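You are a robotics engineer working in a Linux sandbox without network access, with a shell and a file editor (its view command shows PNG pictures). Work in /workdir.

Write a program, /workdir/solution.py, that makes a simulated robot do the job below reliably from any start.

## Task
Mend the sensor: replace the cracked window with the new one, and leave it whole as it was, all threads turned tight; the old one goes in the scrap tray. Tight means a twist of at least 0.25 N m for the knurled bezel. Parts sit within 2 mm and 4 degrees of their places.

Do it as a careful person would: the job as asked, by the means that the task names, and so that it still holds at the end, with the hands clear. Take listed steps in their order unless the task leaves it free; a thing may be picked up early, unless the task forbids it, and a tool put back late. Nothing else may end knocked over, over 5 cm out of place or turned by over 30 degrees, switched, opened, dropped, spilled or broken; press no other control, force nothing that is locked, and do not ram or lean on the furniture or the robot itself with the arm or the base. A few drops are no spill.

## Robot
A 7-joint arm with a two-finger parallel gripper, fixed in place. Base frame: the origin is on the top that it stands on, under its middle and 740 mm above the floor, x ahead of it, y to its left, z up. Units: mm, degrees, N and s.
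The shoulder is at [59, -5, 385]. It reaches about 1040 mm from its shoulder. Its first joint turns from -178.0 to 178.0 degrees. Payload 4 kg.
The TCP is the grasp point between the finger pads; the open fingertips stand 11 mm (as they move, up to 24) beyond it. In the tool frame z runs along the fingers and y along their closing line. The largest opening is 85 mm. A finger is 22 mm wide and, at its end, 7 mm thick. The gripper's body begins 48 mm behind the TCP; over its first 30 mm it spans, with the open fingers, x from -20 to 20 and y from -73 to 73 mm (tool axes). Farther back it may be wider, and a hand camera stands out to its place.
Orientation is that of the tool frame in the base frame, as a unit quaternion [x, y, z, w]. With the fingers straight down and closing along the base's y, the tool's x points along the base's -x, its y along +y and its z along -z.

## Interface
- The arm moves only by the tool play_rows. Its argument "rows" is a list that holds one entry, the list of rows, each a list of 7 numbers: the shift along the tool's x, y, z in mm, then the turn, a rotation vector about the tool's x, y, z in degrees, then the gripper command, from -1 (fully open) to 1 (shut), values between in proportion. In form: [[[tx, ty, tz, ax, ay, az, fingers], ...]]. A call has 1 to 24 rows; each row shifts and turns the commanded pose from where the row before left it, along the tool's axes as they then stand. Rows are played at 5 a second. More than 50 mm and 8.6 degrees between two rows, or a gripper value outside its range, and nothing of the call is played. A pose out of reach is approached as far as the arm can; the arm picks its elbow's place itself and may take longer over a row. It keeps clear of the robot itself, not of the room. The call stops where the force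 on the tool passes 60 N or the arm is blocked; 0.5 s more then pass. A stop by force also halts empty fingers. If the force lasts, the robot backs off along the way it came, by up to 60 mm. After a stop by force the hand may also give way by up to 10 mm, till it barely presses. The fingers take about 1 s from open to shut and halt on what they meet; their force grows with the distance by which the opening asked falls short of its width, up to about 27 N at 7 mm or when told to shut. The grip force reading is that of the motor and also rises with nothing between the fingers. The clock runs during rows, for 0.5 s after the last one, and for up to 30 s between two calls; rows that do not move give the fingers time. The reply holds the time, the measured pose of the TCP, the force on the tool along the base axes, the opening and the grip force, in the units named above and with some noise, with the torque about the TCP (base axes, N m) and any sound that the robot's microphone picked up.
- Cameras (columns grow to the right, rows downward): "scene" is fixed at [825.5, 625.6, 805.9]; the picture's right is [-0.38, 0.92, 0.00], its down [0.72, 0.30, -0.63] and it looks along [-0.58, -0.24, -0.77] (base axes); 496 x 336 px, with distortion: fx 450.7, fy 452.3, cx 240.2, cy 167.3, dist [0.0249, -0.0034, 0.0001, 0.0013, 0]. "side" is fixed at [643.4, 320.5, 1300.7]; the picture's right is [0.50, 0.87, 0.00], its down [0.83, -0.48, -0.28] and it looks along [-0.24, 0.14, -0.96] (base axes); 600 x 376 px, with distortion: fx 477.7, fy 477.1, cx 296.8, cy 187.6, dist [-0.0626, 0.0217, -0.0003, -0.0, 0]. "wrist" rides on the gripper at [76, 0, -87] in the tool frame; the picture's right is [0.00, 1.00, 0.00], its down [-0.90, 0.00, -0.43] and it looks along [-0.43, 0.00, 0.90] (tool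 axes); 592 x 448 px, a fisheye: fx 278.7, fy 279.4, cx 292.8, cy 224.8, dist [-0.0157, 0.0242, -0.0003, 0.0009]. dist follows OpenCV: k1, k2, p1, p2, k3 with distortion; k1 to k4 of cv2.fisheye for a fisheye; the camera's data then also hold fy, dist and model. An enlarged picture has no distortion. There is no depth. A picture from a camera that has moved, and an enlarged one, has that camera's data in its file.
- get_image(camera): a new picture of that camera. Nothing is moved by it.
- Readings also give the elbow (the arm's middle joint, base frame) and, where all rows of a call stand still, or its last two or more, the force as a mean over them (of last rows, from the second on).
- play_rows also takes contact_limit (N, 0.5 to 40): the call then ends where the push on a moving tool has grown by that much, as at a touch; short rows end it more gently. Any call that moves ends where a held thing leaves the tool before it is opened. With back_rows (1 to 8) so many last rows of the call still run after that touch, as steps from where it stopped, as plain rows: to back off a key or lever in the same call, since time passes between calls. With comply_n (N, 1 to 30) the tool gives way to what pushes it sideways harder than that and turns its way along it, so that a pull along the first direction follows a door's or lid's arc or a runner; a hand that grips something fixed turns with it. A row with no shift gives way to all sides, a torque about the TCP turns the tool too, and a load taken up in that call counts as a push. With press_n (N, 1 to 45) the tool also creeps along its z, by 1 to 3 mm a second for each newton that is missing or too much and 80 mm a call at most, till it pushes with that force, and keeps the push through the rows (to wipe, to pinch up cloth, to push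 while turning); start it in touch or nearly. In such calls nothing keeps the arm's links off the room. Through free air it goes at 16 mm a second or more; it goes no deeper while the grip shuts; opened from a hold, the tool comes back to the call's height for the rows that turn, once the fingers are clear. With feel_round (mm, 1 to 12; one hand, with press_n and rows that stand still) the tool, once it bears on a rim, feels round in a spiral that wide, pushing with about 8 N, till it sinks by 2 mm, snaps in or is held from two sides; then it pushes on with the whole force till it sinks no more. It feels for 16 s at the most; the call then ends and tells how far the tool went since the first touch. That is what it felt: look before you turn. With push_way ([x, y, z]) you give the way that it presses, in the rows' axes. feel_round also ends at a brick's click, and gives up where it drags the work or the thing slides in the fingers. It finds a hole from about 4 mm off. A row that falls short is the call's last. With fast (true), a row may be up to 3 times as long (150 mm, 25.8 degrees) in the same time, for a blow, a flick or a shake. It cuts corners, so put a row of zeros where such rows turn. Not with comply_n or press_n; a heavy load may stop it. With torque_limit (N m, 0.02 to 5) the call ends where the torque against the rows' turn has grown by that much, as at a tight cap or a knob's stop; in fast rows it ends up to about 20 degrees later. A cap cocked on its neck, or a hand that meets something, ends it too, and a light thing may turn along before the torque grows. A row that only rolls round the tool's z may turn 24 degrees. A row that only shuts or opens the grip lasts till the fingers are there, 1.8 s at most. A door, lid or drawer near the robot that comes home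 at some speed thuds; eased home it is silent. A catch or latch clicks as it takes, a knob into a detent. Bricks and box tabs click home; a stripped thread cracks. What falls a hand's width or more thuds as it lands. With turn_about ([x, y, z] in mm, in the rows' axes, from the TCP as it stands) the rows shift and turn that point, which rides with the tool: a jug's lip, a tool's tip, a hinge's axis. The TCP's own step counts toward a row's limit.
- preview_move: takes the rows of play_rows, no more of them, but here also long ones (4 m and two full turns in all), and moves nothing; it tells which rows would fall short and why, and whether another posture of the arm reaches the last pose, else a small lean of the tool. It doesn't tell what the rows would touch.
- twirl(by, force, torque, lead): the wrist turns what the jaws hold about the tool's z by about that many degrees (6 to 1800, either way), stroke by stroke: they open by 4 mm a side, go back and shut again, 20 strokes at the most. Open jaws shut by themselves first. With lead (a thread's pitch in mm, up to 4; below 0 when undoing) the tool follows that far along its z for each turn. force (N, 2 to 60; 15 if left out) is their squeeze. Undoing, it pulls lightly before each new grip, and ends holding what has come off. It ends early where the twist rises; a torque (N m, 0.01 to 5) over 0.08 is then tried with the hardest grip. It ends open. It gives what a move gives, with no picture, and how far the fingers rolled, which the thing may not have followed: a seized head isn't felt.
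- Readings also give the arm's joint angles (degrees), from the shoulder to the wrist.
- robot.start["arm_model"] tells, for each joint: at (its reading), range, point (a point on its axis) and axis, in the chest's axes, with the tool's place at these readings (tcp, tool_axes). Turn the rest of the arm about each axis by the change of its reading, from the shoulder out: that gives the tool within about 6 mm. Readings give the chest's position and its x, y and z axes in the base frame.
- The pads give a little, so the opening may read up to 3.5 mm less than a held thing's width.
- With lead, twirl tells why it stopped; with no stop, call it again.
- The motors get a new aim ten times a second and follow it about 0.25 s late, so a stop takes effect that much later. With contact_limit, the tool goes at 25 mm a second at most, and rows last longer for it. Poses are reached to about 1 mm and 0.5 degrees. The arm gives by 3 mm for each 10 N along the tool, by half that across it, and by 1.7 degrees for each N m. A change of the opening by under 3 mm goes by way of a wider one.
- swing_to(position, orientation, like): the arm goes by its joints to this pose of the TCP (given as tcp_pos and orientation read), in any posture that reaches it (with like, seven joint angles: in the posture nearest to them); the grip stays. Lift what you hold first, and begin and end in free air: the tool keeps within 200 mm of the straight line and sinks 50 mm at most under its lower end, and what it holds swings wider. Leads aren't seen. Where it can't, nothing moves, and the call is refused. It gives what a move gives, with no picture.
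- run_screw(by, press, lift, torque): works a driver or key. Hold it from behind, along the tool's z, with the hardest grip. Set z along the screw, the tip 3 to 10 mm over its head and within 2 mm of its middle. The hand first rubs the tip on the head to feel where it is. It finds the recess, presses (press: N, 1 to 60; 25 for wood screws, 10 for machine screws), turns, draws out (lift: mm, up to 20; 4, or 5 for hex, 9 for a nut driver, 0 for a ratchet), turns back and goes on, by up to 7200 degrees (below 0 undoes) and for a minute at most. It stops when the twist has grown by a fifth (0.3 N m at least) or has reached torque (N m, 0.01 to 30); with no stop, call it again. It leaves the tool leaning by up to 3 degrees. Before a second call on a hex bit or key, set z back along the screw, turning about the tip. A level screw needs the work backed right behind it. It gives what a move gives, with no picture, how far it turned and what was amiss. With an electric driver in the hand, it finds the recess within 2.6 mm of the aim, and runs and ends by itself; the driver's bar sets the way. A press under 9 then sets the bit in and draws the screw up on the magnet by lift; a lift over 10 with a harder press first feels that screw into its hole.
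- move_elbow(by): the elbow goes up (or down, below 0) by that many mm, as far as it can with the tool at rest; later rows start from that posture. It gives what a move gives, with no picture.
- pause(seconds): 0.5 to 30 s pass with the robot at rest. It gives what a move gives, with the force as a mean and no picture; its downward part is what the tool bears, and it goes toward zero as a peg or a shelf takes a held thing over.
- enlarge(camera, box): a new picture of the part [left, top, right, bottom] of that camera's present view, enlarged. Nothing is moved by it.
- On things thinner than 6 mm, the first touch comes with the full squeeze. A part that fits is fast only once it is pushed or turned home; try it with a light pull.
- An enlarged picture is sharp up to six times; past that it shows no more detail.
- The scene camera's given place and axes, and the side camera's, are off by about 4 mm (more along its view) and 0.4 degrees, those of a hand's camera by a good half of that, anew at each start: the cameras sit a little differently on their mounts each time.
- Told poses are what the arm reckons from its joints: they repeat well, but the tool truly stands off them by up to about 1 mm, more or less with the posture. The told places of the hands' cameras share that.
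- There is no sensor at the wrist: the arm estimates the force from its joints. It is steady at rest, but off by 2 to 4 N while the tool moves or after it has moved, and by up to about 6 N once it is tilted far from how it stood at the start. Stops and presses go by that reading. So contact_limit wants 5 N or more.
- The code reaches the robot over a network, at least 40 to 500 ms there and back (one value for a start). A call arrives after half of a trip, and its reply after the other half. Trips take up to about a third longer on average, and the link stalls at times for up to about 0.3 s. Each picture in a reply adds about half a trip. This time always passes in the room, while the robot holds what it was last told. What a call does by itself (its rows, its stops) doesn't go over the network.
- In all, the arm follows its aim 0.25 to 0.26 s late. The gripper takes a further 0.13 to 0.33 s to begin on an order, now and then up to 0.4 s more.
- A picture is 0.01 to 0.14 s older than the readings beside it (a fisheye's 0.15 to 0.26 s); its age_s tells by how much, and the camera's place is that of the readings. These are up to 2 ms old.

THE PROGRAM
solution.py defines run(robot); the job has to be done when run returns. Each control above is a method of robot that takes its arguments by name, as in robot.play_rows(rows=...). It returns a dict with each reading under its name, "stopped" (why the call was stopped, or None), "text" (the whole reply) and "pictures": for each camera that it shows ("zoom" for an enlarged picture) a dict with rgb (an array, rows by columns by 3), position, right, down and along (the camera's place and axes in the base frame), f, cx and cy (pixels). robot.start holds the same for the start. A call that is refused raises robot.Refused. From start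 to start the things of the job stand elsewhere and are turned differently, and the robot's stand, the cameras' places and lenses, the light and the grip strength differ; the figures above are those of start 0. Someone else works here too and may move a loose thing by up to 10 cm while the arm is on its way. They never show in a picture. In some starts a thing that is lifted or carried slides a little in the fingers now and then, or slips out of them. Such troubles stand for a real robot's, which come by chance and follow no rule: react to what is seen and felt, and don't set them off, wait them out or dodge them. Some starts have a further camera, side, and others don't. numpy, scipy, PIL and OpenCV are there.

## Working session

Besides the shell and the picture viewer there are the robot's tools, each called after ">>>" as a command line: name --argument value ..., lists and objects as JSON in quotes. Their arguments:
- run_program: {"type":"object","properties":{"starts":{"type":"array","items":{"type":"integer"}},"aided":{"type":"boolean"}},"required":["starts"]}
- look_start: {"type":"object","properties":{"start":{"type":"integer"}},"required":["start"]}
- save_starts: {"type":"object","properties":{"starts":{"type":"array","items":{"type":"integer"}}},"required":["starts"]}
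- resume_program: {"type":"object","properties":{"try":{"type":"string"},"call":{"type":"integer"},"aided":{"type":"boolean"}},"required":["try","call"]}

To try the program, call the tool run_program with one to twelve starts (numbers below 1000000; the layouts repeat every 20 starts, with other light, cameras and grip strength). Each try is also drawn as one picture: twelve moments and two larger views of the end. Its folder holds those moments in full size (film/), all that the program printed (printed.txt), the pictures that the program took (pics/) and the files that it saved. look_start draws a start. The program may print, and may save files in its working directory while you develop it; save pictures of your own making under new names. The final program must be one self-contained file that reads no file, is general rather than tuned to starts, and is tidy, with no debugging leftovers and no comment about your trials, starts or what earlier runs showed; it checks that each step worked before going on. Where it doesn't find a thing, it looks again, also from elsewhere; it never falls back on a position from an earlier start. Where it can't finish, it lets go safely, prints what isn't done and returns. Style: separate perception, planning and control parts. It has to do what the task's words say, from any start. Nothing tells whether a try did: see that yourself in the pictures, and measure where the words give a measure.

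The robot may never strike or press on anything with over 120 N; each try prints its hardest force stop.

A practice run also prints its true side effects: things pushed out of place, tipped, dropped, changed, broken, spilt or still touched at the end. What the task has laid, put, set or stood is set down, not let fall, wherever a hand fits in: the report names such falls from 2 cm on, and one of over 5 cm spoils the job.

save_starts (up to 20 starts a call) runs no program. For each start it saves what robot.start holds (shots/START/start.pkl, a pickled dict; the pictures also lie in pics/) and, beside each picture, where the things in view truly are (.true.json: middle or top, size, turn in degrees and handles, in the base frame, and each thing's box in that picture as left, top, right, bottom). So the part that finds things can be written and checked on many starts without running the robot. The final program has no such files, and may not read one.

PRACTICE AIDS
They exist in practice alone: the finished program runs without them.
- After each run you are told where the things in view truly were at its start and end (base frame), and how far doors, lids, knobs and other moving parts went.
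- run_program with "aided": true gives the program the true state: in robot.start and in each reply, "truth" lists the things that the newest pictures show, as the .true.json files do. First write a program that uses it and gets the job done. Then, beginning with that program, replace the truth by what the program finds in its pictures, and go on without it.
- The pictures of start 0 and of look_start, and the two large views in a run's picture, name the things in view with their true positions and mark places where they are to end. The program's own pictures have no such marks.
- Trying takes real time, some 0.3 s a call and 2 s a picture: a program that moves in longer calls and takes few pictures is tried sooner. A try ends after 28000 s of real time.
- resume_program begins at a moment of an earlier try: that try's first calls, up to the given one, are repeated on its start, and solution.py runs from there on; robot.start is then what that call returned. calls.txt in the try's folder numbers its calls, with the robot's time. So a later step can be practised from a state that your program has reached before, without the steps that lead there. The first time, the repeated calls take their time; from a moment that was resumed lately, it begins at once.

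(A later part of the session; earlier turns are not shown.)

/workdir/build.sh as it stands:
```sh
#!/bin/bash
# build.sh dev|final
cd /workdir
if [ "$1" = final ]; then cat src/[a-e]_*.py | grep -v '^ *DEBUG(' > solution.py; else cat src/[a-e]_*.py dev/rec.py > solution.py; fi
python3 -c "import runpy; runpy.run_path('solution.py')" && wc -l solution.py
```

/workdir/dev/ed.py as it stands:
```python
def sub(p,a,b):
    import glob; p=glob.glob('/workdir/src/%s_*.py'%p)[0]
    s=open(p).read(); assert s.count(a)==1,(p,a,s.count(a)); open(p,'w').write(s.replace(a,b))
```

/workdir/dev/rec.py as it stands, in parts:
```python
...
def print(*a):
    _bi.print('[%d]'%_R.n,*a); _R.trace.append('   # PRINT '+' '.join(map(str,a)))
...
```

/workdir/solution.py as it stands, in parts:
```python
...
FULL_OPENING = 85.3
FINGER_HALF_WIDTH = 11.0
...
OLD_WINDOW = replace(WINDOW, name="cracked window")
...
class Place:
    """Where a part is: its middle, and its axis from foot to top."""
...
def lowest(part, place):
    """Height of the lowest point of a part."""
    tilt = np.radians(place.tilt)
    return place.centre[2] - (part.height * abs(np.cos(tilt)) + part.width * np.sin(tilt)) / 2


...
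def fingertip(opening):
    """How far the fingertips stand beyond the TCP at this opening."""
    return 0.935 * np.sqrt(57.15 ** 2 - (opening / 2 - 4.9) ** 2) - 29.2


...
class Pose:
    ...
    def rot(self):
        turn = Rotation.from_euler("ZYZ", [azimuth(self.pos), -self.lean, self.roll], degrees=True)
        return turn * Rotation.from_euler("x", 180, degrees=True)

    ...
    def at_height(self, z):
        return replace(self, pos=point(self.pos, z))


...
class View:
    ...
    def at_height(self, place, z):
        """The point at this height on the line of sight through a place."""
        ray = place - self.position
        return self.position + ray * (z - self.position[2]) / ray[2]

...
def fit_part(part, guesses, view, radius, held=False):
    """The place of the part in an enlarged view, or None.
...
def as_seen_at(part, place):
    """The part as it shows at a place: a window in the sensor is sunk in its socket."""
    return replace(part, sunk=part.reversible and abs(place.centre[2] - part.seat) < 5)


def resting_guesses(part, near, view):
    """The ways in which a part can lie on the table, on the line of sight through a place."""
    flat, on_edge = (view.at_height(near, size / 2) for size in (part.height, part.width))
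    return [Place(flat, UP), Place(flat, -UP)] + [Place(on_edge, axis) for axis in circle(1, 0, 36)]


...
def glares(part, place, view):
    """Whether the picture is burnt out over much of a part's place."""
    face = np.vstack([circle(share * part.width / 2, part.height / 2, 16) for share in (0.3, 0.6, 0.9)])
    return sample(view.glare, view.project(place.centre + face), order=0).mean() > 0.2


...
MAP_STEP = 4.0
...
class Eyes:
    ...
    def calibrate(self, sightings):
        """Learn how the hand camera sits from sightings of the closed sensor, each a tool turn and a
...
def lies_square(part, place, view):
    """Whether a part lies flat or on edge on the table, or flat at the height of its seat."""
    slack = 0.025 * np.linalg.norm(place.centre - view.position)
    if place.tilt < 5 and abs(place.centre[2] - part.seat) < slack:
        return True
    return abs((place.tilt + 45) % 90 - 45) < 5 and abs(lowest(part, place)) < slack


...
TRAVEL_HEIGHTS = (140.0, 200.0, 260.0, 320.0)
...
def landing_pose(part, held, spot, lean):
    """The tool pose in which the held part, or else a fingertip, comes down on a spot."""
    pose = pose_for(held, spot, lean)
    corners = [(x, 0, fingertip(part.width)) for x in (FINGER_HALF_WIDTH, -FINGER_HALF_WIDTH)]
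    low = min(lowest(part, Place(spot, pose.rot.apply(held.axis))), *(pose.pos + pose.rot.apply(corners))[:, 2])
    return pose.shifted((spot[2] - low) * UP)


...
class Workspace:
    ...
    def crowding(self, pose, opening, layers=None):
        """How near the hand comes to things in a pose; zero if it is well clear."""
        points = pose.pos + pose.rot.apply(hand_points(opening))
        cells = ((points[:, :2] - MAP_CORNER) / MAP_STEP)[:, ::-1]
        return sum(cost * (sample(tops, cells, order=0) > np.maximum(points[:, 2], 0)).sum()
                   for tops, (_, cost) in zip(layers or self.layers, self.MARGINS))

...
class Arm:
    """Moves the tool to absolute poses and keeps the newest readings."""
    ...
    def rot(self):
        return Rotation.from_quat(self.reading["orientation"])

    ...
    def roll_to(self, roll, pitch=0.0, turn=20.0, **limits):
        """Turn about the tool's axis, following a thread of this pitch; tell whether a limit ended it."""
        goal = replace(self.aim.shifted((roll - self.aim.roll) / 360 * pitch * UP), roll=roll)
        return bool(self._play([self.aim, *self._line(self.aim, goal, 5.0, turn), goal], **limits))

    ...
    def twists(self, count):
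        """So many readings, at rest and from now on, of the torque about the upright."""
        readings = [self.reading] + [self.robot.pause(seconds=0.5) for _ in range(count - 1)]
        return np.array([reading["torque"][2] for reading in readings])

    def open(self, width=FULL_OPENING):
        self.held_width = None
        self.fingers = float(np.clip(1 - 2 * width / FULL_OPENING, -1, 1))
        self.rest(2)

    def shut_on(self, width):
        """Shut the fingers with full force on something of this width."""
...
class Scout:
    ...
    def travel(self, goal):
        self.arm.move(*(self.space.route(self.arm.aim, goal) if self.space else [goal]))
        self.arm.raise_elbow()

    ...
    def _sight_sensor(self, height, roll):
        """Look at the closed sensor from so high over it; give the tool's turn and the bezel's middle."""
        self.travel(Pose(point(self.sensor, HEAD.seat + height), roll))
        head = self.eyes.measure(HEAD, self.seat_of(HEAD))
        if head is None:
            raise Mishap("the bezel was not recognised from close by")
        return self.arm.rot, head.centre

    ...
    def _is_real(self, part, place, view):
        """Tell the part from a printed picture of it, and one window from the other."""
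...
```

>>> run_program --starts '[72,73,74,75,76,77,78,79,80,81,82,83]' --aided true

```text
start 72: the program ran to its end; ended at 585 s after 291 calls; force stops 0; side effects: none; picture: runs/037_start72/film.png
truly, at the start (base frame, mm): new window middle [578.0, 265.0, 8.0], turned 90.0 degrees; seal ring middle [550.0, 190.0, 88.0], turned 0.0 degrees; knurled bezel middle [550.0, 190.0, 83.0], turned 0.0 degrees; cracked window middle [550.0, 190.0, 80.0], turned 0.0 degrees; scrap tray inside top [719.0, 180.0, 4.0], turned -6.0 degrees; service leaflet middle [625.0, 432.0, 133.0], turned -2.0 degrees; scrap tray middle [719.0, 180.0, 14.0], turned -6.0 degrees
truly, at the end (base frame, mm): new window middle [551.0, 190.0, 80.0], turned 179.0 degrees; seal ring middle [550.0, 190.0, 88.0], turned 14.0 degrees; knurled bezel middle [550.0, 190.0, 83.0], turned 175.0 degrees; cracked window middle [717.0, 181.0, 12.0], turned 39.0 degrees; scrap tray inside top [719.0, 180.0, 4.0], turned -6.0 degrees; scrap tray middle [719.0, 180.0, 14.0], turned -6.0 degrees; service leaflet middle [625.0, 432.0, 133.0], turned -2.0 degrees; wipe carton middle [1020.0, 350.0, 30.0], turned -8.0 degrees; bezel carton middle [920.0, 520.0, 30.0], turned 3.0 degrees
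[285] The bezel bears a twist of 0.41 N m.
[291] The window is replaced, the bezel is tight and the old window lies in the tray.

start 73: the program ran to its end; ended at 508 s after 285 calls; force stops 0; side effects: none; picture: runs/037_start73/film.png
truly, at the start (base frame, mm): new window middle [543.0, -53.0, 8.0], turned 115.0 degrees; seal ring middle [500.0, 90.0, 88.0], turned 0.0 degrees; knurled bezel middle [500.0, 90.0, 83.0], turned 0.0 degrees; cracked window middle [500.0, 90.0, 80.0], turned 0.0 degrees; scrap tray inside top [784.0, 115.0, 4.0], turned 9.0 degrees
truly, at the end (base frame, mm): new window middle [500.0, 90.0, 80.0], turned 132.0 degrees; seal ring middle [500.0, 90.0, 88.0], turned -29.0 degrees; knurled bezel middle [500.0, 90.0, 83.0], turned 167.0 degrees; cracked window middle [787.0, 116.0, 12.0], turned -17.0 degrees; scrap tray inside top [784.0, 115.0, 4.0], turned 9.0 degrees; scrap tray middle [784.0, 115.0, 14.0], turned 9.0 degrees; wipe carton middle [970.0, 250.0, 30.0], turned -8.0 degrees; bezel carton middle [870.0, 420.0, 30.0], turned 3.0 degrees; service leaflet middle [509.0, 395.0, 133.0], turned 10.0 degrees
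[279] The bezel bears a twist of 0.67 N m.
[285] The window is replaced, the bezel is tight and the old window lies in the tray.

start 74: the program ran to its end; ended at 514 s after 270 calls; force stops 0; side effects: none; picture: runs/037_start74/film.png
truly, at the start (base frame, mm): new window middle [270.0, 238.0, 8.0], turned 79.0 degrees; seal ring middle [450.0, 190.0, 88.0], turned 0.0 degrees; knurled bezel middle [450.0, 190.0, 83.0], turned 0.0 degrees; cracked window middle [450.0, 190.0, 80.0], turned 0.0 degrees; scrap tray inside top [713.0, 106.0, 4.0], turned -26.0 degrees; service leaflet middle [398.0, 462.0, 133.0], turned -14.0 degrees
truly, at the end (base frame, mm): new window middle [450.0, 190.0, 80.0], turned 58.0 degrees; seal ring middle [450.0, 190.0, 88.0], turned -1.0 degrees; knurled bezel middle [450.0, 190.0, 83.0], turned 174.0 degrees; cracked window middle [711.0, 108.0, 12.0], turned -16.0 degrees; scrap tray inside top [714.0, 106.0, 4.0], turned -26.0 degrees; scrap tray middle [714.0, 106.0, 14.0], turned -26.0 degrees; wipe carton middle [920.0, 350.0, 30.0], turned -8.0 degrees
[264] The bezel bears a twist of 0.45 N m.
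[270] The window is replaced, the bezel is tight and the old window lies in the tray.

start 75: the program ran to its end; ended at 523 s after 282 calls; force stops 0; side effects: none; picture: runs/037_start75/film.png
truly, at the start (base frame, mm): new window middle [450.0, 244.0, 8.0], turned 112.0 degrees; seal ring middle [550.0, 190.0, 88.0], turned 0.0 degrees; knurled bezel middle [550.0, 190.0, 83.0], turned 0.0 degrees; cracked window middle [550.0, 190.0, 80.0], turned 0.0 degrees; scrap tray inside top [747.0, 195.0, 4.0], turned -19.0 degrees; scrap tray middle [747.0, 195.0, 14.0], turned -19.0 degrees; service leaflet middle [504.0, 451.0, 133.0], turned -13.0 degrees
truly, at the end (base frame, mm): new window middle [550.0, 189.0, 80.0], turned 176.0 degrees; seal ring middle [551.0, 190.0, 88.0], turned 32.0 degrees; knurled bezel middle [550.0, 190.0, 83.0], turned 168.0 degrees; cracked window middle [744.0, 191.0, 12.0], turned 40.0 degrees; scrap tray inside top [747.0, 195.0, 4.0], turned -19.0 degrees; scrap tray middle [747.0, 195.0, 14.0], turned -19.0 degrees; wipe carton middle [1020.0, 350.0, 30.0], turned -8.0 degrees; service leaflet middle [504.0, 451.0, 133.0], turned -13.0 degrees; bezel carton middle [920.0, 520.0, 30.0], turned 3.0 degrees
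[276] The bezel bears a twist of 0.59 N m.
[282] The window is replaced, the bezel is tight and the old window lies in the tray.

start 76: the program ran to its end; ended at 470 s after 269 calls; force stops 0; side effects: none; picture: runs/037_start76/film.png
truly, at the start (base frame, mm): new window middle [355.0, 274.0, 8.0], turned -174.0 degrees; seal ring middle [550.0, 190.0, 88.0], turned 0.0 degrees; knurled bezel middle [550.0, 190.0, 83.0], turned 0.0 degrees; cracked window middle [550.0, 190.0, 80.0], turned 0.0 degrees; scrap tray inside top [804.0, 136.0, 4.0], turned -22.0 degrees; seal carton middle [170.0, 510.0, 30.0], turned -4.0 degrees; window carton middle [80.0, 340.0, 30.0], turned 7.0 degrees
truly, at the end (base frame, mm): seal ring middle [551.0, 190.0, 88.0], turned 31.0 degrees; knurled bezel middle [550.0, 190.0, 83.0], turned 170.0 degrees; cracked window middle [804.0, 136.0, 12.0], turned 20.0 degrees; scrap tray inside top [804.0, 136.0, 4.0], turned -22.0 degrees; scrap tray middle [804.0, 136.0, 14.0], turned -22.0 degrees; wipe carton middle [1020.0, 350.0, 30.0], turned -8.0 degrees; bezel carton middle [920.0, 520.0, 30.0], turned 3.0 degrees
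[263] The bezel bears a twist of 0.44 N m.
[269] The window is replaced, the bezel is tight and the old window lies in the tray.

start 77: the program ran to its end; ended at 510 s after 280 calls; force stops 0; side effects: none; picture: runs/037_start77/film.png
truly, at the start (base frame, mm): new window middle [107.0, 795.0, 8.0], turned -133.0 degrees; seal ring middle [190.0, 550.0, 88.0], turned -90.0 degrees; knurled bezel middle [190.0, 550.0, 83.0], turned -90.0 degrees; cracked window middle [190.0, 550.0, 80.0], turned -90.0 degrees; scrap tray inside top [179.0, 254.0, 4.0], turned -113.0 degrees
truly, at the end (base frame, mm): new window middle [190.0, 550.0, 80.0], turned -138.0 degrees; seal ring middle [190.0, 550.0, 88.0], turned -104.0 degrees; knurled bezel middle [190.0, 550.0, 83.0], turned 80.0 degrees; cracked window middle [179.0, 251.0, 12.0], turned -102.0 degrees; scrap tray inside top [179.0, 254.0, 4.0], turned -113.0 degrees; scrap tray middle [179.0, 254.0, 14.0], turned -113.0 degrees; wipe carton middle [350.0, 80.0, 30.0], turned -98.0 degrees; bezel carton middle [520.0, 180.0, 30.0], turned -87.0 degrees; service leaflet middle [533.0, 508.0, 133.0], turned -76.0 degrees
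[274] The bezel bears a twist of 0.72 N m.
[280] The window is replaced, the bezel is tight and the old window lies in the tray.

start 78: the program ran to its end; ended at 664 s after 313 calls; force stops 0; side effects: none; picture: runs/037_start78/film.png
truly, at the start (base frame, mm): new window middle [379.0, 21.0, 8.0], turned 126.0 degrees; seal ring middle [500.0, 90.0, 88.0], turned 0.0 degrees; knurled bezel middle [500.0, 90.0, 83.0], turned 0.0 degrees; cracked window middle [500.0, 90.0, 80.0], turned 0.0 degrees; scrap tray inside top [786.0, 121.0, 4.0], turned -16.0 degrees; seal carton middle [120.0, 410.0, 30.0], turned -4.0 degrees; service leaflet middle [548.0, 415.0, 133.0], turned 13.0 degrees; window carton middle [30.0, 240.0, 30.0], turned 7.0 degrees
truly, at the end (base frame, mm): new window middle [500.0, 90.0, 80.0], turned 137.0 degrees; seal ring middle [500.0, 90.0, 88.0], turned -15.0 degrees; knurled bezel middle [500.0, 90.0, 83.0], turned 169.0 degrees; cracked window middle [790.0, 119.0, 12.0], turned 27.0 degrees; scrap tray inside top [786.0, 121.0, 4.0], turned -16.0 degrees; scrap tray middle [786.0, 121.0, 14.0], turned -16.0 degrees; wipe carton middle [970.0, 250.0, 30.0], turned -8.0 degrees; bezel carton middle [870.0, 420.0, 30.0], turned 3.0 degrees; service leaflet middle [548.0, 415.0, 133.0], turned 13.0 degrees
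[307] The bezel bears a twist of 0.69 N m.
[313] The window is replaced, the bezel is tight and the old window lies in the tray.

start 79: the program ran to its end; ended at 603 s after 315 calls; force stops 0; side effects: none; picture: runs/037_start79/film.png
truly, at the start (base frame, mm): new window middle [435.0, 201.0, 8.0], turned -70.0 degrees; seal ring middle [500.0, 90.0, 88.0], turned 0.0 degrees; knurled bezel middle [500.0, 90.0, 83.0], turned 0.0 degrees; cracked window middle [500.0, 90.0, 80.0], turned 0.0 degrees; scrap tray inside top [680.0, 9.0, 4.0], turned -1.0 degrees; scrap tray middle [680.0, 9.0, 14.0], turned -1.0 degrees; service leaflet middle [521.0, 399.0, 133.0], turned 17.0 degrees
truly, at the end (base frame, mm): new window middle [500.0, 90.0, 80.0], turned -12.0 degrees; seal ring middle [500.0, 90.0, 88.0], turned -44.0 degrees; knurled bezel middle [500.0, 90.0, 83.0], turned -175.0 degrees; cracked window middle [685.0, 7.0, 12.0], turned 4.0 degrees; scrap tray inside top [680.0, 9.0, 4.0], turned -1.0 degrees; scrap tray middle [680.0, 9.0, 14.0], turned -1.0 degrees; wipe carton middle [970.0, 250.0, 30.0], turned -8.0 degrees; service leaflet middle [521.0, 399.0, 133.0], turned 17.0 degrees
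[151] Trying again, as the seal ring has shifted in the fingers.
[310] The bezel bears a twist of 0.54 N m.
[315] The window is replaced, the bezel is tight and the old window lies in the tray.

start 80: the program ran to its end; ended at 572 s after 297 calls; force stops 0; side effects: none; picture: runs/037_start80/film.png
truly, at the start (base frame, mm): new window middle [274.0, 655.0, 8.0], turned -69.0 degrees; seal ring middle [255.0, 453.0, 88.0], turned 45.0 degrees; knurled bezel middle [255.0, 453.0, 83.0], turned 45.0 degrees; cracked window middle [255.0, 453.0, 80.0], turned 45.0 degrees; scrap tray inside top [413.0, 495.0, 4.0], turned 37.0 degrees; scrap tray middle [413.0, 495.0, 14.0], turned 37.0 degrees; service leaflet middle [84.0, 702.0, 133.0], turned 46.0 degrees
truly, at the end (base frame, mm): new window middle [255.0, 453.0, 80.0], turned 1.0 degrees; seal ring middle [254.0, 453.0, 88.0], turned 78.0 degrees; knurled bezel middle [255.0, 453.0, 83.0], turned -129.0 degrees; cracked window middle [413.0, 497.0, 12.0], turned 84.0 degrees; scrap tray inside top [413.0, 495.0, 4.0], turned 37.0 degrees; scrap tray middle [413.0, 495.0, 14.0], turned 37.0 degrees; service leaflet middle [84.0, 702.0, 133.0], turned 46.0 degrees; wipe carton middle [474.0, 898.0, 30.0], turned 37.0 degrees
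[142] Trying again, as the fingers did not get hold of the part.
[290] The bezel bears a twist of 0.70 N m.
[297] The window is replaced, the bezel is tight and the old window lies in the tray.

start 81: the program ran to its end; ended at 484 s after 269 calls; force stops 0; side effects: none; picture: runs/037_start81/film.png
truly, at the start (base frame, mm): new window middle [446.0, 279.0, 8.0], turned -138.0 degrees; seal ring middle [550.0, 190.0, 88.0], turned 0.0 degrees; knurled bezel middle [550.0, 190.0, 83.0], turned 0.0 degrees; cracked window middle [550.0, 190.0, 80.0], turned 0.0 degrees; scrap tray inside top [763.0, 105.0, 4.0], turned -24.0 degrees; scrap tray middle [763.0, 105.0, 14.0], turned -24.0 degrees
truly, at the end (base frame, mm): new window middle [550.0, 190.0, 80.0], turned -104.0 degrees; seal ring middle [550.0, 190.0, 88.0], turned 33.0 degrees; knurled bezel middle [550.0, 190.0, 83.0], turned 172.0 degrees; cracked window middle [767.0, 109.0, 12.0], turned 18.0 degrees; scrap tray inside top [763.0, 105.0, 4.0], turned -24.0 degrees; scrap tray middle [763.0, 105.0, 14.0], turned -24.0 degrees; wipe carton middle [1020.0, 350.0, 30.0], turned -8.0 degrees
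[263] The bezel bears a twist of 0.35 N m.
[269] The window is replaced, the bezel is tight and the old window lies in the tray.

start 82: the program ran to its end; ended at 550 s after 281 calls; force stops 0; side effects: none; picture: runs/037_start82/film.png
truly, at the start (base frame, mm): new window middle [353.0, 199.0, 8.0], turned 13.0 degrees; seal ring middle [500.0, 140.0, 88.0], turned 0.0 degrees; knurled bezel middle [500.0, 140.0, 83.0], turned 0.0 degrees; cracked window middle [500.0, 140.0, 80.0], turned 0.0 degrees; scrap tray inside top [743.0, 155.0, 4.0], turned 4.0 degrees
truly, at the end (base frame, mm): new window middle [500.0, 140.0, 80.0], turned 117.0 degrees; seal ring middle [500.0, 140.0, 88.0], turned 44.0 degrees; knurled bezel middle [500.0, 140.0, 83.0], turned 176.0 degrees; cracked window middle [745.0, 153.0, 12.0], turned 69.0 degrees; scrap tray inside top [743.0, 155.0, 4.0], turned 4.0 degrees; scrap tray middle [743.0, 155.0, 14.0], turned 4.0 degrees; wipe carton middle [970.0, 300.0, 30.0], turned -8.0 degrees; service leaflet middle [499.0, 378.0, 133.0], turned 12.0 degrees; bezel carton middle [870.0, 470.0, 30.0], turned 3.0 degrees
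[276] The bezel bears a twist of 0.34 N m.
[281] The window is replaced, the bezel is tight and the old window lies in the tray.

start 83: the program ran to its end; ended at 578 s after 310 calls; force stops 0; side effects: none; picture: runs/037_start83/film.png
truly, at the start (base frame, mm): new window middle [172.0, 760.0, 8.0], turned 39.0 degrees; seal ring middle [190.0, 550.0, 88.0], turned -90.0 degrees; knurled bezel middle [190.0, 550.0, 83.0], turned -90.0 degrees; cracked window middle [190.0, 550.0, 80.0], turned -90.0 degrees; scrap tray inside top [92.0, 347.0, 4.0], turned -125.0 degrees; scrap tray middle [92.0, 347.0, 14.0], turned -125.0 degrees
truly, at the end (base frame, mm): new window middle [190.0, 550.0, 80.0], turned 34.0 degrees; seal ring middle [190.0, 550.0, 88.0], turned -49.0 degrees; knurled bezel middle [190.0, 550.0, 83.0], turned 85.0 degrees; cracked window middle [92.0, 349.0, 12.0], turned -97.0 degrees; scrap tray inside top [92.0, 347.0, 4.0], turned -125.0 degrees; scrap tray middle [92.0, 347.0, 14.0], turned -125.0 degrees; wipe carton middle [350.0, 80.0, 30.0], turned -98.0 degrees; service leaflet middle [406.0, 617.0, 133.0], turned -96.0 degrees
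[304] The bezel bears a twist of 0.46 N m.
[310] The window is replaced, the bezel is tight and the old window lies in the tray.
```

```bash
cd /workdir; python3 dev/dig.py 037 | sed -E 's/ [0-9]+\/p[0-9]+:sensor 0\.[012][0-9] [0-9.]+//g' | cut -c1-300; for s in 72 73 74 75 76 77 78 79 80 81 82 83; do echo -n "$s: "; awk '/INSERT bezel/{print prev} /^[0-9]/{prev=$0}' runs/037_start$s/trace.txt | grep -oE 'knur[^/]*/-?[0-9]+' | tail -1 | tr '\n' ' '; grep 'DONE turn' runs/037_start$s/trace.txt | grep -oE '(new |knur)[^/]*/-?[0-9]+/[0-9]+' | paste -sd' '; done
```

```text
72 grip 25 F5 j2 75 cal 0.1 dn b+0.1 s-0.5 c-0.5 in n-0.2 s-0.6 b+0.3 run -103/0.0 tw 177 176 175 0.41 | 116/p27:new 0.15 0.50 116/p27:new 0.33 0.56 178:seat seal [1.56, 0.09, 0.73, 0.4]
73 grip 33 F5 j2 79 cal 0.4 dn b+0.5 s-0.4 c-0.5 in n+0.1 s-0.4 b-0.2 run -91/0.0 tw 169 169 168 0.67 |
74 grip 30 F5 j2 73 cal 0.2 dn b-0.2 s-0.7 c-0.4 in n+0.1 s-0.4 b-0.1 run -102/0.0 tw 177 176 175 0.45 |
75 grip 43 F5 j2 77 cal 0.3 dn b-0.2 s-0.3 c-0.2 in n+0.1 s-0.4 b-0.3 run -88/0.0 tw 170 170 169 0.59 |
76 grip 35 F6 j2 79 cal 0.2 dn b+0.0 s-0.1 c-0.4 in n-0.2 s+0.0 b-0.0 run -118/0.0 tw 171 171 170 0.44 | 107/p28:cracked 0.77 0.44
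77 grip 34 F6 j2 78 cal 0.3 dn b+0.2 s-0.0 c-0.8 n-1.1 in n+0.6 s+0.5 b+0.2 run -91/0.0 tw 84 82 81 0.72 | 166:seat seal [0.35, 0.52, 1.72, 0.41]
78 grip 42 F6 j2 76 cal 0.3 dn b-0.3 s-0.3 c+0.2 n-0.0 in n-0.3 s+0.2 b-0.3 run -102/0.0 tw 171 170 170 0.69 | 114/p30:new 0.11 0.28 114/p30:new 0.27 0.00 139/p38:new 0.88 0.58
79 grip 36 F6 j2 71 cal 0.3 dn b-0.3 s-0.4 c-0.5 s+0.5 in n+0.2 s+0.3 b-0.1 run -101/0.0 tw -172 -173 -174 0.54 |
80 grip 41 F6 j2 76 cal 0.1 dn b-0.1 s-0.3 c-0.6 in n+0.1 s-0.1 b-0.6 run -113/0.0 tw -127 -128 -128 0.7 | 3/p4:sensor 0.54 1.00
81 grip 25 F5 j2 78 cal 0.3 dn b-0.1 s-0.8 c-0.3 in n+1.1 s-0.7 b-0.3 run -132/0.0 tw 173 172 172 0.35 | 155:seat seal [1.42, 0.04, 0.68, 0.3]
82 grip 24 F5 j2 78 cal 0.1 dn b-0.2 s+0.2 c+0.1 in n-0.1 s+0.2 b+0.3 run -100/0.0 tw 178 177 176 0.34 |
83 grip 31 F6 j2 76 cal 0.5 dn b+0.2 s+0.1 c-0.6 n-0.4 in n+0.6 s-0.3 b+0.1 run -93/0.0 tw 86 86 86 0.46 | 7/p8:sensor 0.36 0.69 113/p31:cracked 0.79 0.56 131/p35:new 0.91 0.56
72: knur[550, 190, 88]/-161 new [551, 190, 80]/179/0 knur[550, 190, 83]/175/0
73: knur[500, 90, 88]/-165 new [500, 90, 80]/132/0 knur[500, 90, 83]/167/0
74: knur[450, 190, 88]/-163 new [450, 190, 80]/58/0 knur[450, 190, 83]/174/0
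75: knur[550, 190, 88]/-160 new [550, 189, 80]/176/0 knur[550, 190, 83]/168/0
76: knur[550, 190, 88]/-161 new [550, 190, 80]/165/0 knur[550, 190, 83]/170/0
77: knur[190, 550, 88]/105 new [190, 550, 80]/-138/0 knur[190, 550, 83]/80/0
78: knur[500, 90, 88]/-162 new [500, 90, 80]/137/0 knur[500, 90, 83]/169/0
79: knur[500, 90, 88]/-149 new [500, 90, 80]/-12/0 knur[500, 90, 83]/-175/0
80: knur[255, 453, 88]/-103 new [255, 453, 80]/1/0 knur[255, 453, 83]/-129/0
81: knur[550, 190, 88]/-159 new [550, 190, 80]/-104/0 knur[550, 190, 83]/172/0
82: knur[500, 140, 88]/-161 new [500, 140, 80]/117/0 knur[500, 140, 83]/176/0
83: knur[190, 550, 88]/107 new [190, 550, 80]/34/0 knur[190, 550, 83]/85/0
```

```bash
cd /workdir; grep -E 'unscrew>regrip_bezel>shut_on' runs/037_start82/trace.txt | head -1 | cut -c1-60; grep -E 'tighten>twist_borne>open' runs/037_start82/trace.txt | cut -c1-60; cat > dev/x_undo.py <<'E'

def run(robot):
    arm=Arm(robot)
    arm.open(72); arm.roll_to(-40.); arm.roll_to(-30.)
    zero=arm.twists(4).mean(); arm.shut_on(54); o=[]
    for i in range(22):
        arm.roll_to(arm.aim.roll+2.0); t=arm.twists(3)-zero
        robot.get_image(camera='wrist') if i%3==0 else 0
        o.append('%d:%.2f/%.2f@%d'%(2*i+2,t[0],t[1:].mean(),robot.truth['knurled bezel']['yaw']))
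    print(*o)
    for k in range(2):
        arm.roll_to(arm.aim.roll+60,turn=14.); robot.get_image(camera='wrist'); print('brisk',robot.truth['knurled bezel']['yaw'])
    arm.open(72)
E
cp solution.py dev/last_dev.py; cat src/[a-e]_*.py dev/x_undo.py dev/rec.py > solution.py
```

```text
40 take_off>pick_up>unscrew>regrip_bezel>shut_on>rest t82.2 
270 tighten>twist_borne>open>rest t533.2 [500.3, 139.9, 93.4
```

>>> resume_program --try "037_start82" --call 39 --aided true

```text
start 82: the program ran to its end; ended at 190 s after 86 calls; force stops 0; side effects: none; picture: runs/038_start82/film.png
truly, at the start (base frame, mm): new window middle [353.0, 199.0, 8.0], turned 13.0 degrees; seal ring middle [500.0, 140.0, 88.0], turned 0.0 degrees; knurled bezel middle [500.0, 140.0, 83.0], turned 0.0 degrees; cracked window middle [500.0, 140.0, 80.0], turned 0.0 degrees; scrap tray inside top [743.0, 155.0, 4.0], turned 4.0 degrees
truly, at the end (base frame, mm): new window middle [353.0, 199.0, 8.0], turned 13.0 degrees; seal ring middle [500.0, 140.0, 88.0], turned 0.0 degrees; knurled bezel middle [500.0, 140.0, 84.0], turned 163.0 degrees; cracked window middle [500.0, 140.0, 80.0], turned 0.0 degrees; scrap tray inside top [743.0, 155.0, 4.0], turned 4.0 degrees; service leaflet middle [499.0, 378.0, 133.0], turned 12.0 degrees; scrap tray middle [743.0, 155.0, 14.0], turned 4.0 degrees
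[81] 2:-0.20/-0.10@1 4:-0.15/-0.14@3 6:-0.22/-0.23@5 8:-0.24/0.00@7 10:-0.32/-0.19@9 12:0.01/0.04@11 14:0.04/-0.05@13 16:-0.14/-0.07@16 18:-0.20/-0.12@18 20:-0.12/0.01@20 22:-0.04/-0.19@21 24:-0.12/-0.07@24 26:-0.03/-0.04@25 28:-0.12/-0.12@27 30:-0.14/-0.14@29 32:-0.22/-0.04@31 34:0.15/-0.07@33 36:-0.12/-0.24@35 38:-0.16/-0.18@37 40:-0.10/-0.14@39 42:-0.15/0.08@42 44:-0.04/-0.18@44
[83] brisk 103.0
[85] brisk 163.0
```

>>> resume_program --try "037_start82" --call 270 --aided true

```text
start 82: the program ran to its end; ended at 643 s after 86 calls; force stops 0; side effects: none; picture: runs/039_start82/film.png
truly, at the start (base frame, mm): new window middle [353.0, 199.0, 8.0], turned 13.0 degrees; seal ring middle [500.0, 140.0, 88.0], turned 0.0 degrees; knurled bezel middle [500.0, 140.0, 83.0], turned 0.0 degrees; cracked window middle [500.0, 140.0, 80.0], turned 0.0 degrees; scrap tray inside top [743.0, 155.0, 4.0], turned 4.0 degrees
truly, at the end (base frame, mm): new window middle [500.0, 140.0, 80.0], turned 117.0 degrees; seal ring middle [500.0, 140.0, 88.0], turned 45.0 degrees; knurled bezel middle [500.0, 140.0, 83.0], turned 179.0 degrees; cracked window middle [745.0, 153.0, 12.0], turned 69.0 degrees; scrap tray inside top [743.0, 155.0, 4.0], turned 4.0 degrees; service leaflet middle [499.0, 378.0, 133.0], turned 12.0 degrees; scrap tray middle [743.0, 155.0, 14.0], turned 4.0 degrees
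[81] 2:-0.45/-0.17@176 4:-0.46/-0.25@176 6:-0.14/-0.13@176 8:-0.02/0.40@176 10:-0.17/0.31@176 12:-0.29/0.16@176 14:-0.37/0.05@176 16:-0.09/0.22@176 18:-0.04/0.33@176 20:-0.17/0.32@176 22:-0.58/0.35@177 24:-0.06/-0.12@177 26:-0.52/-0.31@177 28:-0.00/-0.30@177 30:0.06/0.14@177 32:-0.07/0.46@177 34:-0.37/-0.06@177 36:-0.15/-0.27@177 38:-0.34/0.41@177 40:-0.15/0.61@178 42:-0.37/-0.04@178 44:-0.54/0.33@178
[83] brisk 178.0
[85] brisk 179.0
```

```bash
cd /workdir; ./build.sh final; python3 -m pyflakes solution.py 2>&1 | head; grep -nE 'DEBUG|truth|pickle|open\(["'"'"']|start [0-9]|trial' solution.py; awk 'length>110{print FILENAME": "FNR": "length}' solution.py | paste -sd' ' | sed 's/solution.py: //g'; python3 - <<'E'
import ast,re
s=open('solution.py').read(); t=ast.parse(s)
names=[n.name for n in ast.walk(t) if isinstance(n,(ast.FunctionDef,ast.ClassDef))]+[n.id for n in ast.walk(t) if isinstance(n,ast.Name) and isinstance(n.ctx,ast.Store) and n.id.isupper()]
print('unused:',[n for n in set(names) if len(re.findall(r'\b%s\b'%n,s))<2])
for f in ast.walk(t):
    if isinstance(f,ast.FunctionDef):
        st={n.id for n in ast.walk(f) if isinstance(n,ast.Name) and isinstance(n.ctx,ast.Store)}|{a.arg for a in f.args.args}
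        ld={n.id for n in ast.walk(f) if isinstance(n,ast.Name) and isinstance(n.ctx,ast.Load)}
        if st-ld-{'_'}: print(f.name,st-ld-{'_'})
E
grep -n -A17 'def _look_closely' solution.py
```

```text
1446 solution.py
python3.13: No module named pyflakes
587: 111 691: 112 734: 111 1007: 114 1317: 111 1351: 112
unused: ['run']
1102:    def _look_closely(self, part, near):
1103-        """The place of a part that should be near a point, or None; where light glares, try other sides."""
1104-        hover = self.space.grasp(part, near).shifted(HOVER * UP)
1105-        sides = [replace(hover, roll=roll) for roll in (0, 75, 150, -75, -150) if abs(roll - hover.roll) > 40]
1106-        for pose in [hover] + [side for side in sides if not self.space.crowding(side, FULL_OPENING)]:
1107-            self.travel(pose)
1108-            if self.arm.opening < part.width + FINGER_ROOM - 3:
1109-                self.arm.open(part.width + FINGER_ROOM)
1110-            place, view = self.eyes.sight(part, near)
1111-            place = place if place and self._is_real(part, place, view) else None
1112-            if view is None or place and lies_square(part, place, view) or not glares(part, near, view):
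1113-                break
1114-        return place
1115-
1116-    def see_tray(self):
1117-        """Look where the tray is now."""
1118-        for over in [None, *self.lookouts()]:
1119-            if over is not None:
```

```bash
cd /workdir; for n in 587 691 734 1007 1317 1351; do sed -n ${n}p solution.py; done; cd dev; python3 - <<'E'
from ed import sub
sub('e','''        for pose in [hover] + [side for side in sides if not self.space.crowding(side, FULL_OPENING)]:
''','''        found = None
        for pose in [hover] + [side for side in sides if not self.space.crowding(side, FULL_OPENING)]:
''')
sub('e','''            place = place if place and self._is_real(part, place, view) else None
            if view is None or place and lies_square(part, place, view) or not glares(part, near, view):
                break
        return place
''','''            if place and self._is_real(part, place, view):
                found = place
                if lies_square(part, place, view):
                    break
            if view is None or not glares(part, near, view):
                break
        return found
''')
sub('b','''        place = fit_part(as_seen_at(part, near), [near] + resting_guesses(part, near.centre, view), view, 40.0)
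''','''        guesses = [near] + resting_guesses(part, near.centre, view)
        place = fit_part(as_seen_at(part, near), guesses, view, 40.0)
''')
sub('c','''    corners = [(x, 0, fingertip(part.width)) for x in (FINGER_HALF_WIDTH, -FINGER_HALF_WIDTH)]
    low = min(lowest(part, Place(spot, pose.rot.apply(held.axis))), *(pose.pos + pose.rot.apply(corners))[:, 2])
''','''    tips = pose.pos + pose.rot.apply([(side * FINGER_HALF_WIDTH, 0, fingertip(part.width)) for side in (1, -1)])
    low = min(lowest(part, Place(spot, pose.rot.apply(held.axis))), *tips[:, 2])
'''.replace('''    tips = pose.pos + pose.rot.apply([(side * FINGER_HALF_WIDTH, 0, fingertip(part.width)) for side in (1, -1)])
''','''    corners = [(x, 0, fingertip(part.width)) for x in (FINGER_HALF_WIDTH, -FINGER_HALF_WIDTH)]
    tips = pose.pos + pose.rot.apply(corners)
'''))
sub('c','''        sizes = [2 * int(margin / MAP_STEP) + 1 for margin, _ in self.MARGINS]
        return [cv2.dilate(tops, cv2.getStructuringElement(cv2.MORPH_ELLIPSE, (size, size))) for size in sizes]
''','''        sizes = [(2 * int(margin / MAP_STEP) + 1,) * 2 for margin, _ in self.MARGINS]
        return [cv2.dilate(tops, cv2.getStructuringElement(cv2.MORPH_ELLIPSE, size)) for size in sizes]
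''')
sub('e','''        self.sensor, disagreement = self.eyes.calibrate([self._sight_sensor(32, roll) for roll in (120, 0, -120)])
''','''        sightings = [self._sight_sensor(32, roll) for roll in (120, 0, -120)]
        self.sensor, disagreement = self.eyes.calibrate(sightings)
''')
sub('e','''                self.scout.travel(landing_pose(OLD_WINDOW, self.held, spot, lean).at_height(TRAVEL_HEIGHTS[0]))
''','''                landing = landing_pose(OLD_WINDOW, self.held, spot, lean)
                self.scout.travel(landing.at_height(TRAVEL_HEIGHTS[0]))
''')
sub('e','''        if abs(lean) > 12 or abs(held.axis[1]) > 0.07 or abs(held.centre[0]) > 8 or grip < self.part.grip - 3.5:
''','''        tilted = abs(lean) > 12 or abs(held.axis[1]) > 0.07
        if tilted or abs(held.centre[0]) > 8 or grip < self.part.grip - 3.5:
''')
E
cd ..; ./build.sh final; awk 'length>110' solution.py; md5sum solution.py
```

```text
        place = fit_part(as_seen_at(part, near), [near] + resting_guesses(part, near.centre, view), view, 40.0)
    low = min(lowest(part, Place(spot, pose.rot.apply(held.axis))), *(pose.pos + pose.rot.apply(corners))[:, 2])
        return [cv2.dilate(tops, cv2.getStructuringElement(cv2.MORPH_ELLIPSE, (size, size))) for size in sizes]
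        self.sensor, disagreement = self.eyes.calibrate([self._sight_sensor(32, roll) for roll in (120, 0, -120)])
                self.scout.travel(landing_pose(OLD_WINDOW, self.held, spot, lean).at_height(TRAVEL_HEIGHTS[0]))
        if abs(lean) > 12 or abs(held.axis[1]) > 0.07 or abs(held.centre[0]) > 8 or grip < self.part.grip - 3.5:
1455 solution.py
65e10d9c2680abe952b7ee4c9cfe7d05  solution.py
```

>>> run_program --starts '[1000,1001,1002,1003,1004,1005,1006,1007,1008,1009]'

```text
start 1000: the program ran to its end; ended at 550 s after 274 calls; force stops 0; side effects: none; picture: runs/040_start1000/film.png
truly, at the start (base frame, mm): new window middle [274.0, 655.0, 8.0], turned -69.0 degrees; seal ring middle [254.0, 453.0, 88.0], turned 45.0 degrees; knurled bezel middle [254.0, 453.0, 83.0], turned 45.0 degrees; cracked window middle [254.0, 453.0, 80.0], turned 45.0 degrees; scrap tray inside top [413.0, 495.0, 4.0], turned 37.0 degrees; scrap tray middle [413.0, 495.0, 14.0], turned 37.0 degrees; service leaflet middle [84.0, 702.0, 133.0], turned 46.0 degrees
truly, at the end (base frame, mm): new window middle [254.0, 452.0, 80.0], turned 14.0 degrees; seal ring middle [255.0, 452.0, 88.0], turned 78.0 degrees; knurled bezel middle [254.0, 453.0, 83.0], turned -144.0 degrees; cracked window middle [416.0, 496.0, 12.0], turned 65.0 degrees; scrap tray inside top [413.0, 495.0, 4.0], turned 37.0 degrees; scrap tray middle [413.0, 495.0, 14.0], turned 37.0 degrees; service leaflet middle [84.0, 702.0, 133.0], turned 46.0 degrees; wipe carton middle [473.0, 898.0, 30.0], turned 37.0 degrees
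The bezel bears a twist of 0.56 N m.
The window is replaced, the bezel is tight and the old window lies in the tray.

start 1001: the program ran to its end; ended at 500 s after 273 calls; force stops 0; side effects: none; picture: runs/040_start1001/film.png
truly, at the start (base frame, mm): new window middle [446.0, 279.0, 8.0], turned -138.0 degrees; seal ring middle [550.0, 190.0, 88.0], turned 0.0 degrees; knurled bezel middle [550.0, 190.0, 83.0], turned 0.0 degrees; cracked window middle [550.0, 190.0, 80.0], turned 0.0 degrees; scrap tray inside top [763.0, 105.0, 4.0], turned -24.0 degrees; service leaflet middle [522.0, 495.0, 133.0], turned -18.0 degrees; window carton middle [80.0, 340.0, 30.0], turned 7.0 degrees; seal carton middle [170.0, 510.0, 30.0], turned -4.0 degrees
truly, at the end (base frame, mm): new window middle [550.0, 190.0, 80.0], turned -107.0 degrees; seal ring middle [550.0, 190.0, 88.0], turned 31.0 degrees; knurled bezel middle [550.0, 190.0, 83.0], turned 178.0 degrees; cracked window middle [764.0, 104.0, 12.0], turned 2.0 degrees; scrap tray inside top [763.0, 105.0, 4.0], turned -24.0 degrees; scrap tray middle [763.0, 105.0, 14.0], turned -24.0 degrees; wipe carton middle [1020.0, 350.0, 30.0], turned -8.0 degrees
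The bezel bears a twist of 0.48 N m.
The window is replaced, the bezel is tight and the old window lies in the tray.

start 1002: the program ran to its end; ended at 500 s after 281 calls; force stops 0; side effects: none; picture: runs/040_start1002/film.png
truly, at the start (base frame, mm): new window middle [353.0, 199.0, 8.0], turned 13.0 degrees; seal ring middle [500.0, 140.0, 88.0], turned 0.0 degrees; knurled bezel middle [500.0, 140.0, 83.0], turned 0.0 degrees; cracked window middle [500.0, 140.0, 80.0], turned 0.0 degrees; scrap tray inside top [743.0, 155.0, 4.0], turned 4.0 degrees; service leaflet middle [499.0, 378.0, 133.0], turned 12.0 degrees; seal carton middle [120.0, 460.0, 30.0], turned -4.0 degrees; window carton middle [30.0, 290.0, 30.0], turned 7.0 degrees
truly, at the end (base frame, mm): new window middle [500.0, 140.0, 80.0], turned 131.0 degrees; seal ring middle [500.0, 140.0, 88.0], turned -1.0 degrees; knurled bezel middle [500.0, 140.0, 83.0], turned 169.0 degrees; cracked window middle [748.0, 155.0, 12.0], turned 40.0 degrees; scrap tray inside top [743.0, 155.0, 4.0], turned 4.0 degrees; scrap tray middle [743.0, 155.0, 14.0], turned 4.0 degrees; wipe carton middle [970.0, 300.0, 30.0], turned -8.0 degrees; service leaflet middle [499.0, 378.0, 133.0], turned 12.0 degrees; bezel carton middle [870.0, 470.0, 30.0], turned 3.0 degrees
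The bezel bears a twist of 0.87 N m.
The window is replaced, the bezel is tight and the old window lies in the tray.

start 1003: the program ran to its end; ended at 640 s after 343 calls; force stops 0; side effects: none; picture: runs/040_start1003/film.png
truly, at the start (base frame, mm): new window middle [172.0, 760.0, 8.0], turned 39.0 degrees; seal ring middle [190.0, 550.0, 88.0], turned -90.0 degrees; knurled bezel middle [190.0, 550.0, 83.0], turned -90.0 degrees; cracked window middle [190.0, 550.0, 80.0], turned -90.0 degrees; scrap tray inside top [92.0, 347.0, 4.0], turned -125.0 degrees; scrap tray middle [92.0, 347.0, 14.0], turned -125.0 degrees
truly, at the end (base frame, mm): new window middle [190.0, 550.0, 80.0], turned 34.0 degrees; seal ring middle [191.0, 550.0, 88.0], turned -161.0 degrees; knurled bezel middle [-34.0, 476.0, 15.0], turned 66.0 degrees; cracked window middle [91.0, 344.0, 12.0], turned 173.0 degrees; scrap tray inside top [91.0, 348.0, 4.0], turned -124.0 degrees; service leaflet middle [406.0, 617.0, 133.0], turned -96.0 degrees; scrap tray middle [91.0, 348.0, 14.0], turned -124.0 degrees
Trying again, as a part slipped out of the fingers.
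Trying again, as the bezel did not come down where it should.
Trying again, as a pose was out of reach.
Trying again, as a pose was out of reach.
Trying again, as a pose was out of reach.
Trying again, as a pose was out of reach.
Trying again, as a pose was out of reach.
Trying again, as a pose was out of reach.
Trying again, as a pose was out of reach.
Trying again, as a pose was out of reach.
Trying again, as a pose was out of reach.
Trying again, as a pose was out of reach.
Trying again, as a pose was out of reach.
Trying again, as a pose was out of reach.
Stopped, as a pose was out of reach. Not done: put on the new window, the seal ring and the bezel; turn the bezel tight; check that the cracked window is still in the tray; lift the hand clear.

start 1004: the program ran to its end; ended at 632 s after 345 calls; force stops 0; side effects: none; picture: runs/040_start1004/film.png
truly, at the start (base frame, mm): new window middle [377.0, 324.0, 8.0], turned -91.0 degrees; seal ring middle [550.0, 190.0, 88.0], turned 0.0 degrees; knurled bezel middle [550.0, 190.0, 83.0], turned 0.0 degrees; cracked window middle [550.0, 190.0, 80.0], turned 0.0 degrees; scrap tray inside top [771.0, 234.0, 4.0], turned 39.0 degrees; service leaflet middle [568.0, 506.0, 133.0], turned -4.0 degrees
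truly, at the end (base frame, mm): new window middle [550.0, 190.0, 80.0], turned -83.0 degrees; seal ring middle [550.0, 190.0, 88.0], turned 2.0 degrees; knurled bezel middle [550.0, 190.0, 83.0], turned -178.0 degrees; cracked window middle [774.0, 237.0, 12.0], turned -3.0 degrees; scrap tray inside top [771.0, 234.0, 4.0], turned 39.0 degrees; scrap tray middle [771.0, 234.0, 14.0], turned 39.0 degrees; wipe carton middle [1020.0, 350.0, 30.0], turned -8.0 degrees; service leaflet middle [568.0, 506.0, 133.0], turned -4.0 degrees; bezel carton middle [920.0, 520.0, 30.0], turned 3.0 degrees
Trying again, as a part slipped out of the fingers.
The bezel bears a twist of 0.36 N m.
The window is replaced, the bezel is tight and the old window lies in the tray.

start 1005: the program ran to its end; ended at 505 s after 295 calls; force stops 0; side effects: none; picture: runs/040_start1005/film.png
truly, at the start (base frame, mm): new window middle [127.0, 829.0, 8.0], turned -119.0 degrees; seal ring middle [190.0, 550.0, 88.0], turned -90.0 degrees; knurled bezel middle [190.0, 550.0, 83.0], turned -90.0 degrees; cracked window middle [190.0, 550.0, 80.0], turned -90.0 degrees; scrap tray inside top [121.0, 303.0, 4.0], turned -89.0 degrees; bezel carton middle [520.0, 180.0, 30.0], turned -87.0 degrees; service leaflet middle [497.0, 537.0, 133.0], turned -73.0 degrees; wipe carton middle [350.0, 80.0, 30.0], turned -98.0 degrees
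truly, at the end (base frame, mm): new window middle [190.0, 550.0, 80.0], turned -128.0 degrees; seal ring middle [191.0, 550.0, 88.0], turned -152.0 degrees; knurled bezel middle [190.0, 550.0, 83.0], turned 78.0 degrees; cracked window middle [120.0, 303.0, 12.0], turned -103.0 degrees; scrap tray inside top [121.0, 303.0, 4.0], turned -89.0 degrees; scrap tray middle [121.0, 303.0, 14.0], turned -89.0 degrees; wipe carton middle [350.0, 80.0, 30.0], turned -98.0 degrees; bezel carton middle [520.0, 180.0, 30.0], turned -87.0 degrees; service leaflet middle [497.0, 537.0, 133.0], turned -73.0 degrees
The bezel bears a twist of 0.87 N m.
The window is replaced, the bezel is tight and the old window lies in the tray.

start 1006: the program ran to its end; ended at 522 s after 275 calls; force stops 0; side effects: none; picture: runs/040_start1006/film.png
truly, at the start (base frame, mm): new window middle [322.0, 237.0, 8.0], turned 5.0 degrees; seal ring middle [500.0, 190.0, 88.0], turned 0.0 degrees; knurled bezel middle [500.0, 190.0, 83.0], turned 0.0 degrees; cracked window middle [500.0, 190.0, 80.0], turned 0.0 degrees; scrap tray inside top [760.0, 109.0, 4.0], turned -26.0 degrees; seal carton middle [120.0, 510.0, 30.0], turned -4.0 degrees; window carton middle [30.0, 340.0, 30.0], turned 7.0 degrees; service leaflet middle [525.0, 523.0, 133.0], turned -5.0 degrees
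truly, at the end (base frame, mm): new window middle [500.0, 190.0, 80.0], turned -13.0 degrees; seal ring middle [500.0, 190.0, 88.0], turned 44.0 degrees; knurled bezel middle [500.0, 190.0, 83.0], turned 176.0 degrees; cracked window middle [758.0, 109.0, 12.0], turned 16.0 degrees; scrap tray inside top [760.0, 109.0, 4.0], turned -26.0 degrees; scrap tray middle [760.0, 109.0, 14.0], turned -26.0 degrees; wipe carton middle [970.0, 350.0, 30.0], turned -8.0 degrees
The bezel bears a twist of 0.41 N m.
The window is replaced, the bezel is tight and the old window lies in the tray.

start 1007: the program ran to its end; ended at 502 s after 278 calls; force stops 0; side effects: none; picture: runs/040_start1007/film.png
truly, at the start (base frame, mm): new window middle [260.0, 246.0, 8.0], turned -12.0 degrees; seal ring middle [450.0, 190.0, 88.0], turned 0.0 degrees; knurled bezel middle [450.0, 190.0, 83.0], turned 0.0 degrees; cracked window middle [450.0, 190.0, 80.0], turned 0.0 degrees; scrap tray inside top [712.0, 175.0, 4.0], turned 19.0 degrees; service leaflet middle [408.0, 439.0, 133.0], turned -12.0 degrees
truly, at the end (base frame, mm): new window middle [450.0, 190.0, 80.0], turned -52.0 degrees; seal ring middle [450.0, 190.0, 88.0], turned 0.0 degrees; knurled bezel middle [450.0, 190.0, 83.0], turned 173.0 degrees; cracked window middle [716.0, 175.0, 12.0], turned 4.0 degrees; scrap tray inside top [712.0, 175.0, 4.0], turned 19.0 degrees; scrap tray middle [712.0, 175.0, 14.0], turned 19.0 degrees; wipe carton middle [920.0, 350.0, 30.0], turned -8.0 degrees; bezel carton middle [820.0, 520.0, 30.0], turned 3.0 degrees; service leaflet middle [408.0, 439.0, 133.0], turned -12.0 degrees
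The bezel bears a twist of 0.59 N m.
The window is replaced, the bezel is tight and the old window lies in the tray.

start 1008: the program ran to its end; ended at 534 s after 298 calls; force stops 0; side effects: none; picture: runs/040_start1008/film.png
truly, at the start (base frame, mm): new window middle [194.0, 304.0, 8.0], turned -25.0 degrees; seal ring middle [450.0, 190.0, 88.0], turned 0.0 degrees; knurled bezel middle [450.0, 190.0, 83.0], turned 0.0 degrees; cracked window middle [450.0, 190.0, 80.0], turned 0.0 degrees; scrap tray inside top [713.0, 128.0, 4.0], turned 4.0 degrees; service leaflet middle [475.0, 527.0, 133.0], turned 9.0 degrees; seal carton middle [70.0, 510.0, 30.0], turned -4.0 degrees
truly, at the end (base frame, mm): new window middle [450.0, 190.0, 80.0], turned -74.0 degrees; seal ring middle [450.0, 190.0, 88.0], turned -75.0 degrees; knurled bezel middle [450.0, 190.0, 83.0], turned 173.0 degrees; cracked window middle [709.0, 127.0, 12.0], turned -15.0 degrees; scrap tray inside top [713.0, 128.0, 4.0], turned 4.0 degrees; scrap tray middle [713.0, 128.0, 14.0], turned 4.0 degrees; wipe carton middle [920.0, 350.0, 30.0], turned -8.0 degrees; bezel carton middle [820.0, 520.0, 30.0], turned 3.0 degrees
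The bezel bears a twist of 0.81 N m.
The window is replaced, the bezel is tight and the old window lies in the tray.

start 1009: the program ran to its end; ended at 471 s after 262 calls; force stops 0; side effects: none; picture: runs/040_start1009/film.png
truly, at the start (base frame, mm): new window middle [454.0, 196.0, 8.0], turned 72.0 degrees; seal ring middle [550.0, 90.0, 88.0], turned 0.0 degrees; knurled bezel middle [550.0, 90.0, 83.0], turned 0.0 degrees; cracked window middle [550.0, 90.0, 80.0], turned 0.0 degrees; scrap tray inside top [751.0, 87.0, 4.0], turned -24.0 degrees; service leaflet middle [524.0, 358.0, 133.0], turned 8.0 degrees; seal carton middle [170.0, 410.0, 30.0], turned -4.0 degrees; window carton middle [80.0, 240.0, 30.0], turned 7.0 degrees
truly, at the end (base frame, mm): new window middle [550.0, 90.0, 80.0], turned 161.0 degrees; seal ring middle [550.0, 90.0, 88.0], turned -1.0 degrees; knurled bezel middle [550.0, 90.0, 83.0], turned 165.0 degrees; cracked window middle [756.0, 92.0, 12.0], turned -4.0 degrees; scrap tray inside top [751.0, 87.0, 4.0], turned -24.0 degrees; scrap tray middle [751.0, 87.0, 14.0], turned -24.0 degrees; wipe carton middle [1020.0, 250.0, 30.0], turned -8.0 degrees; service leaflet middle [524.0, 358.0, 133.0], turned 8.0 degrees; bezel carton middle [920.0, 420.0, 30.0], turned 3.0 degrees
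The bezel bears a twist of 0.41 N m.
The window is replaced, the bezel is tight and the old window lies in the tray.
```

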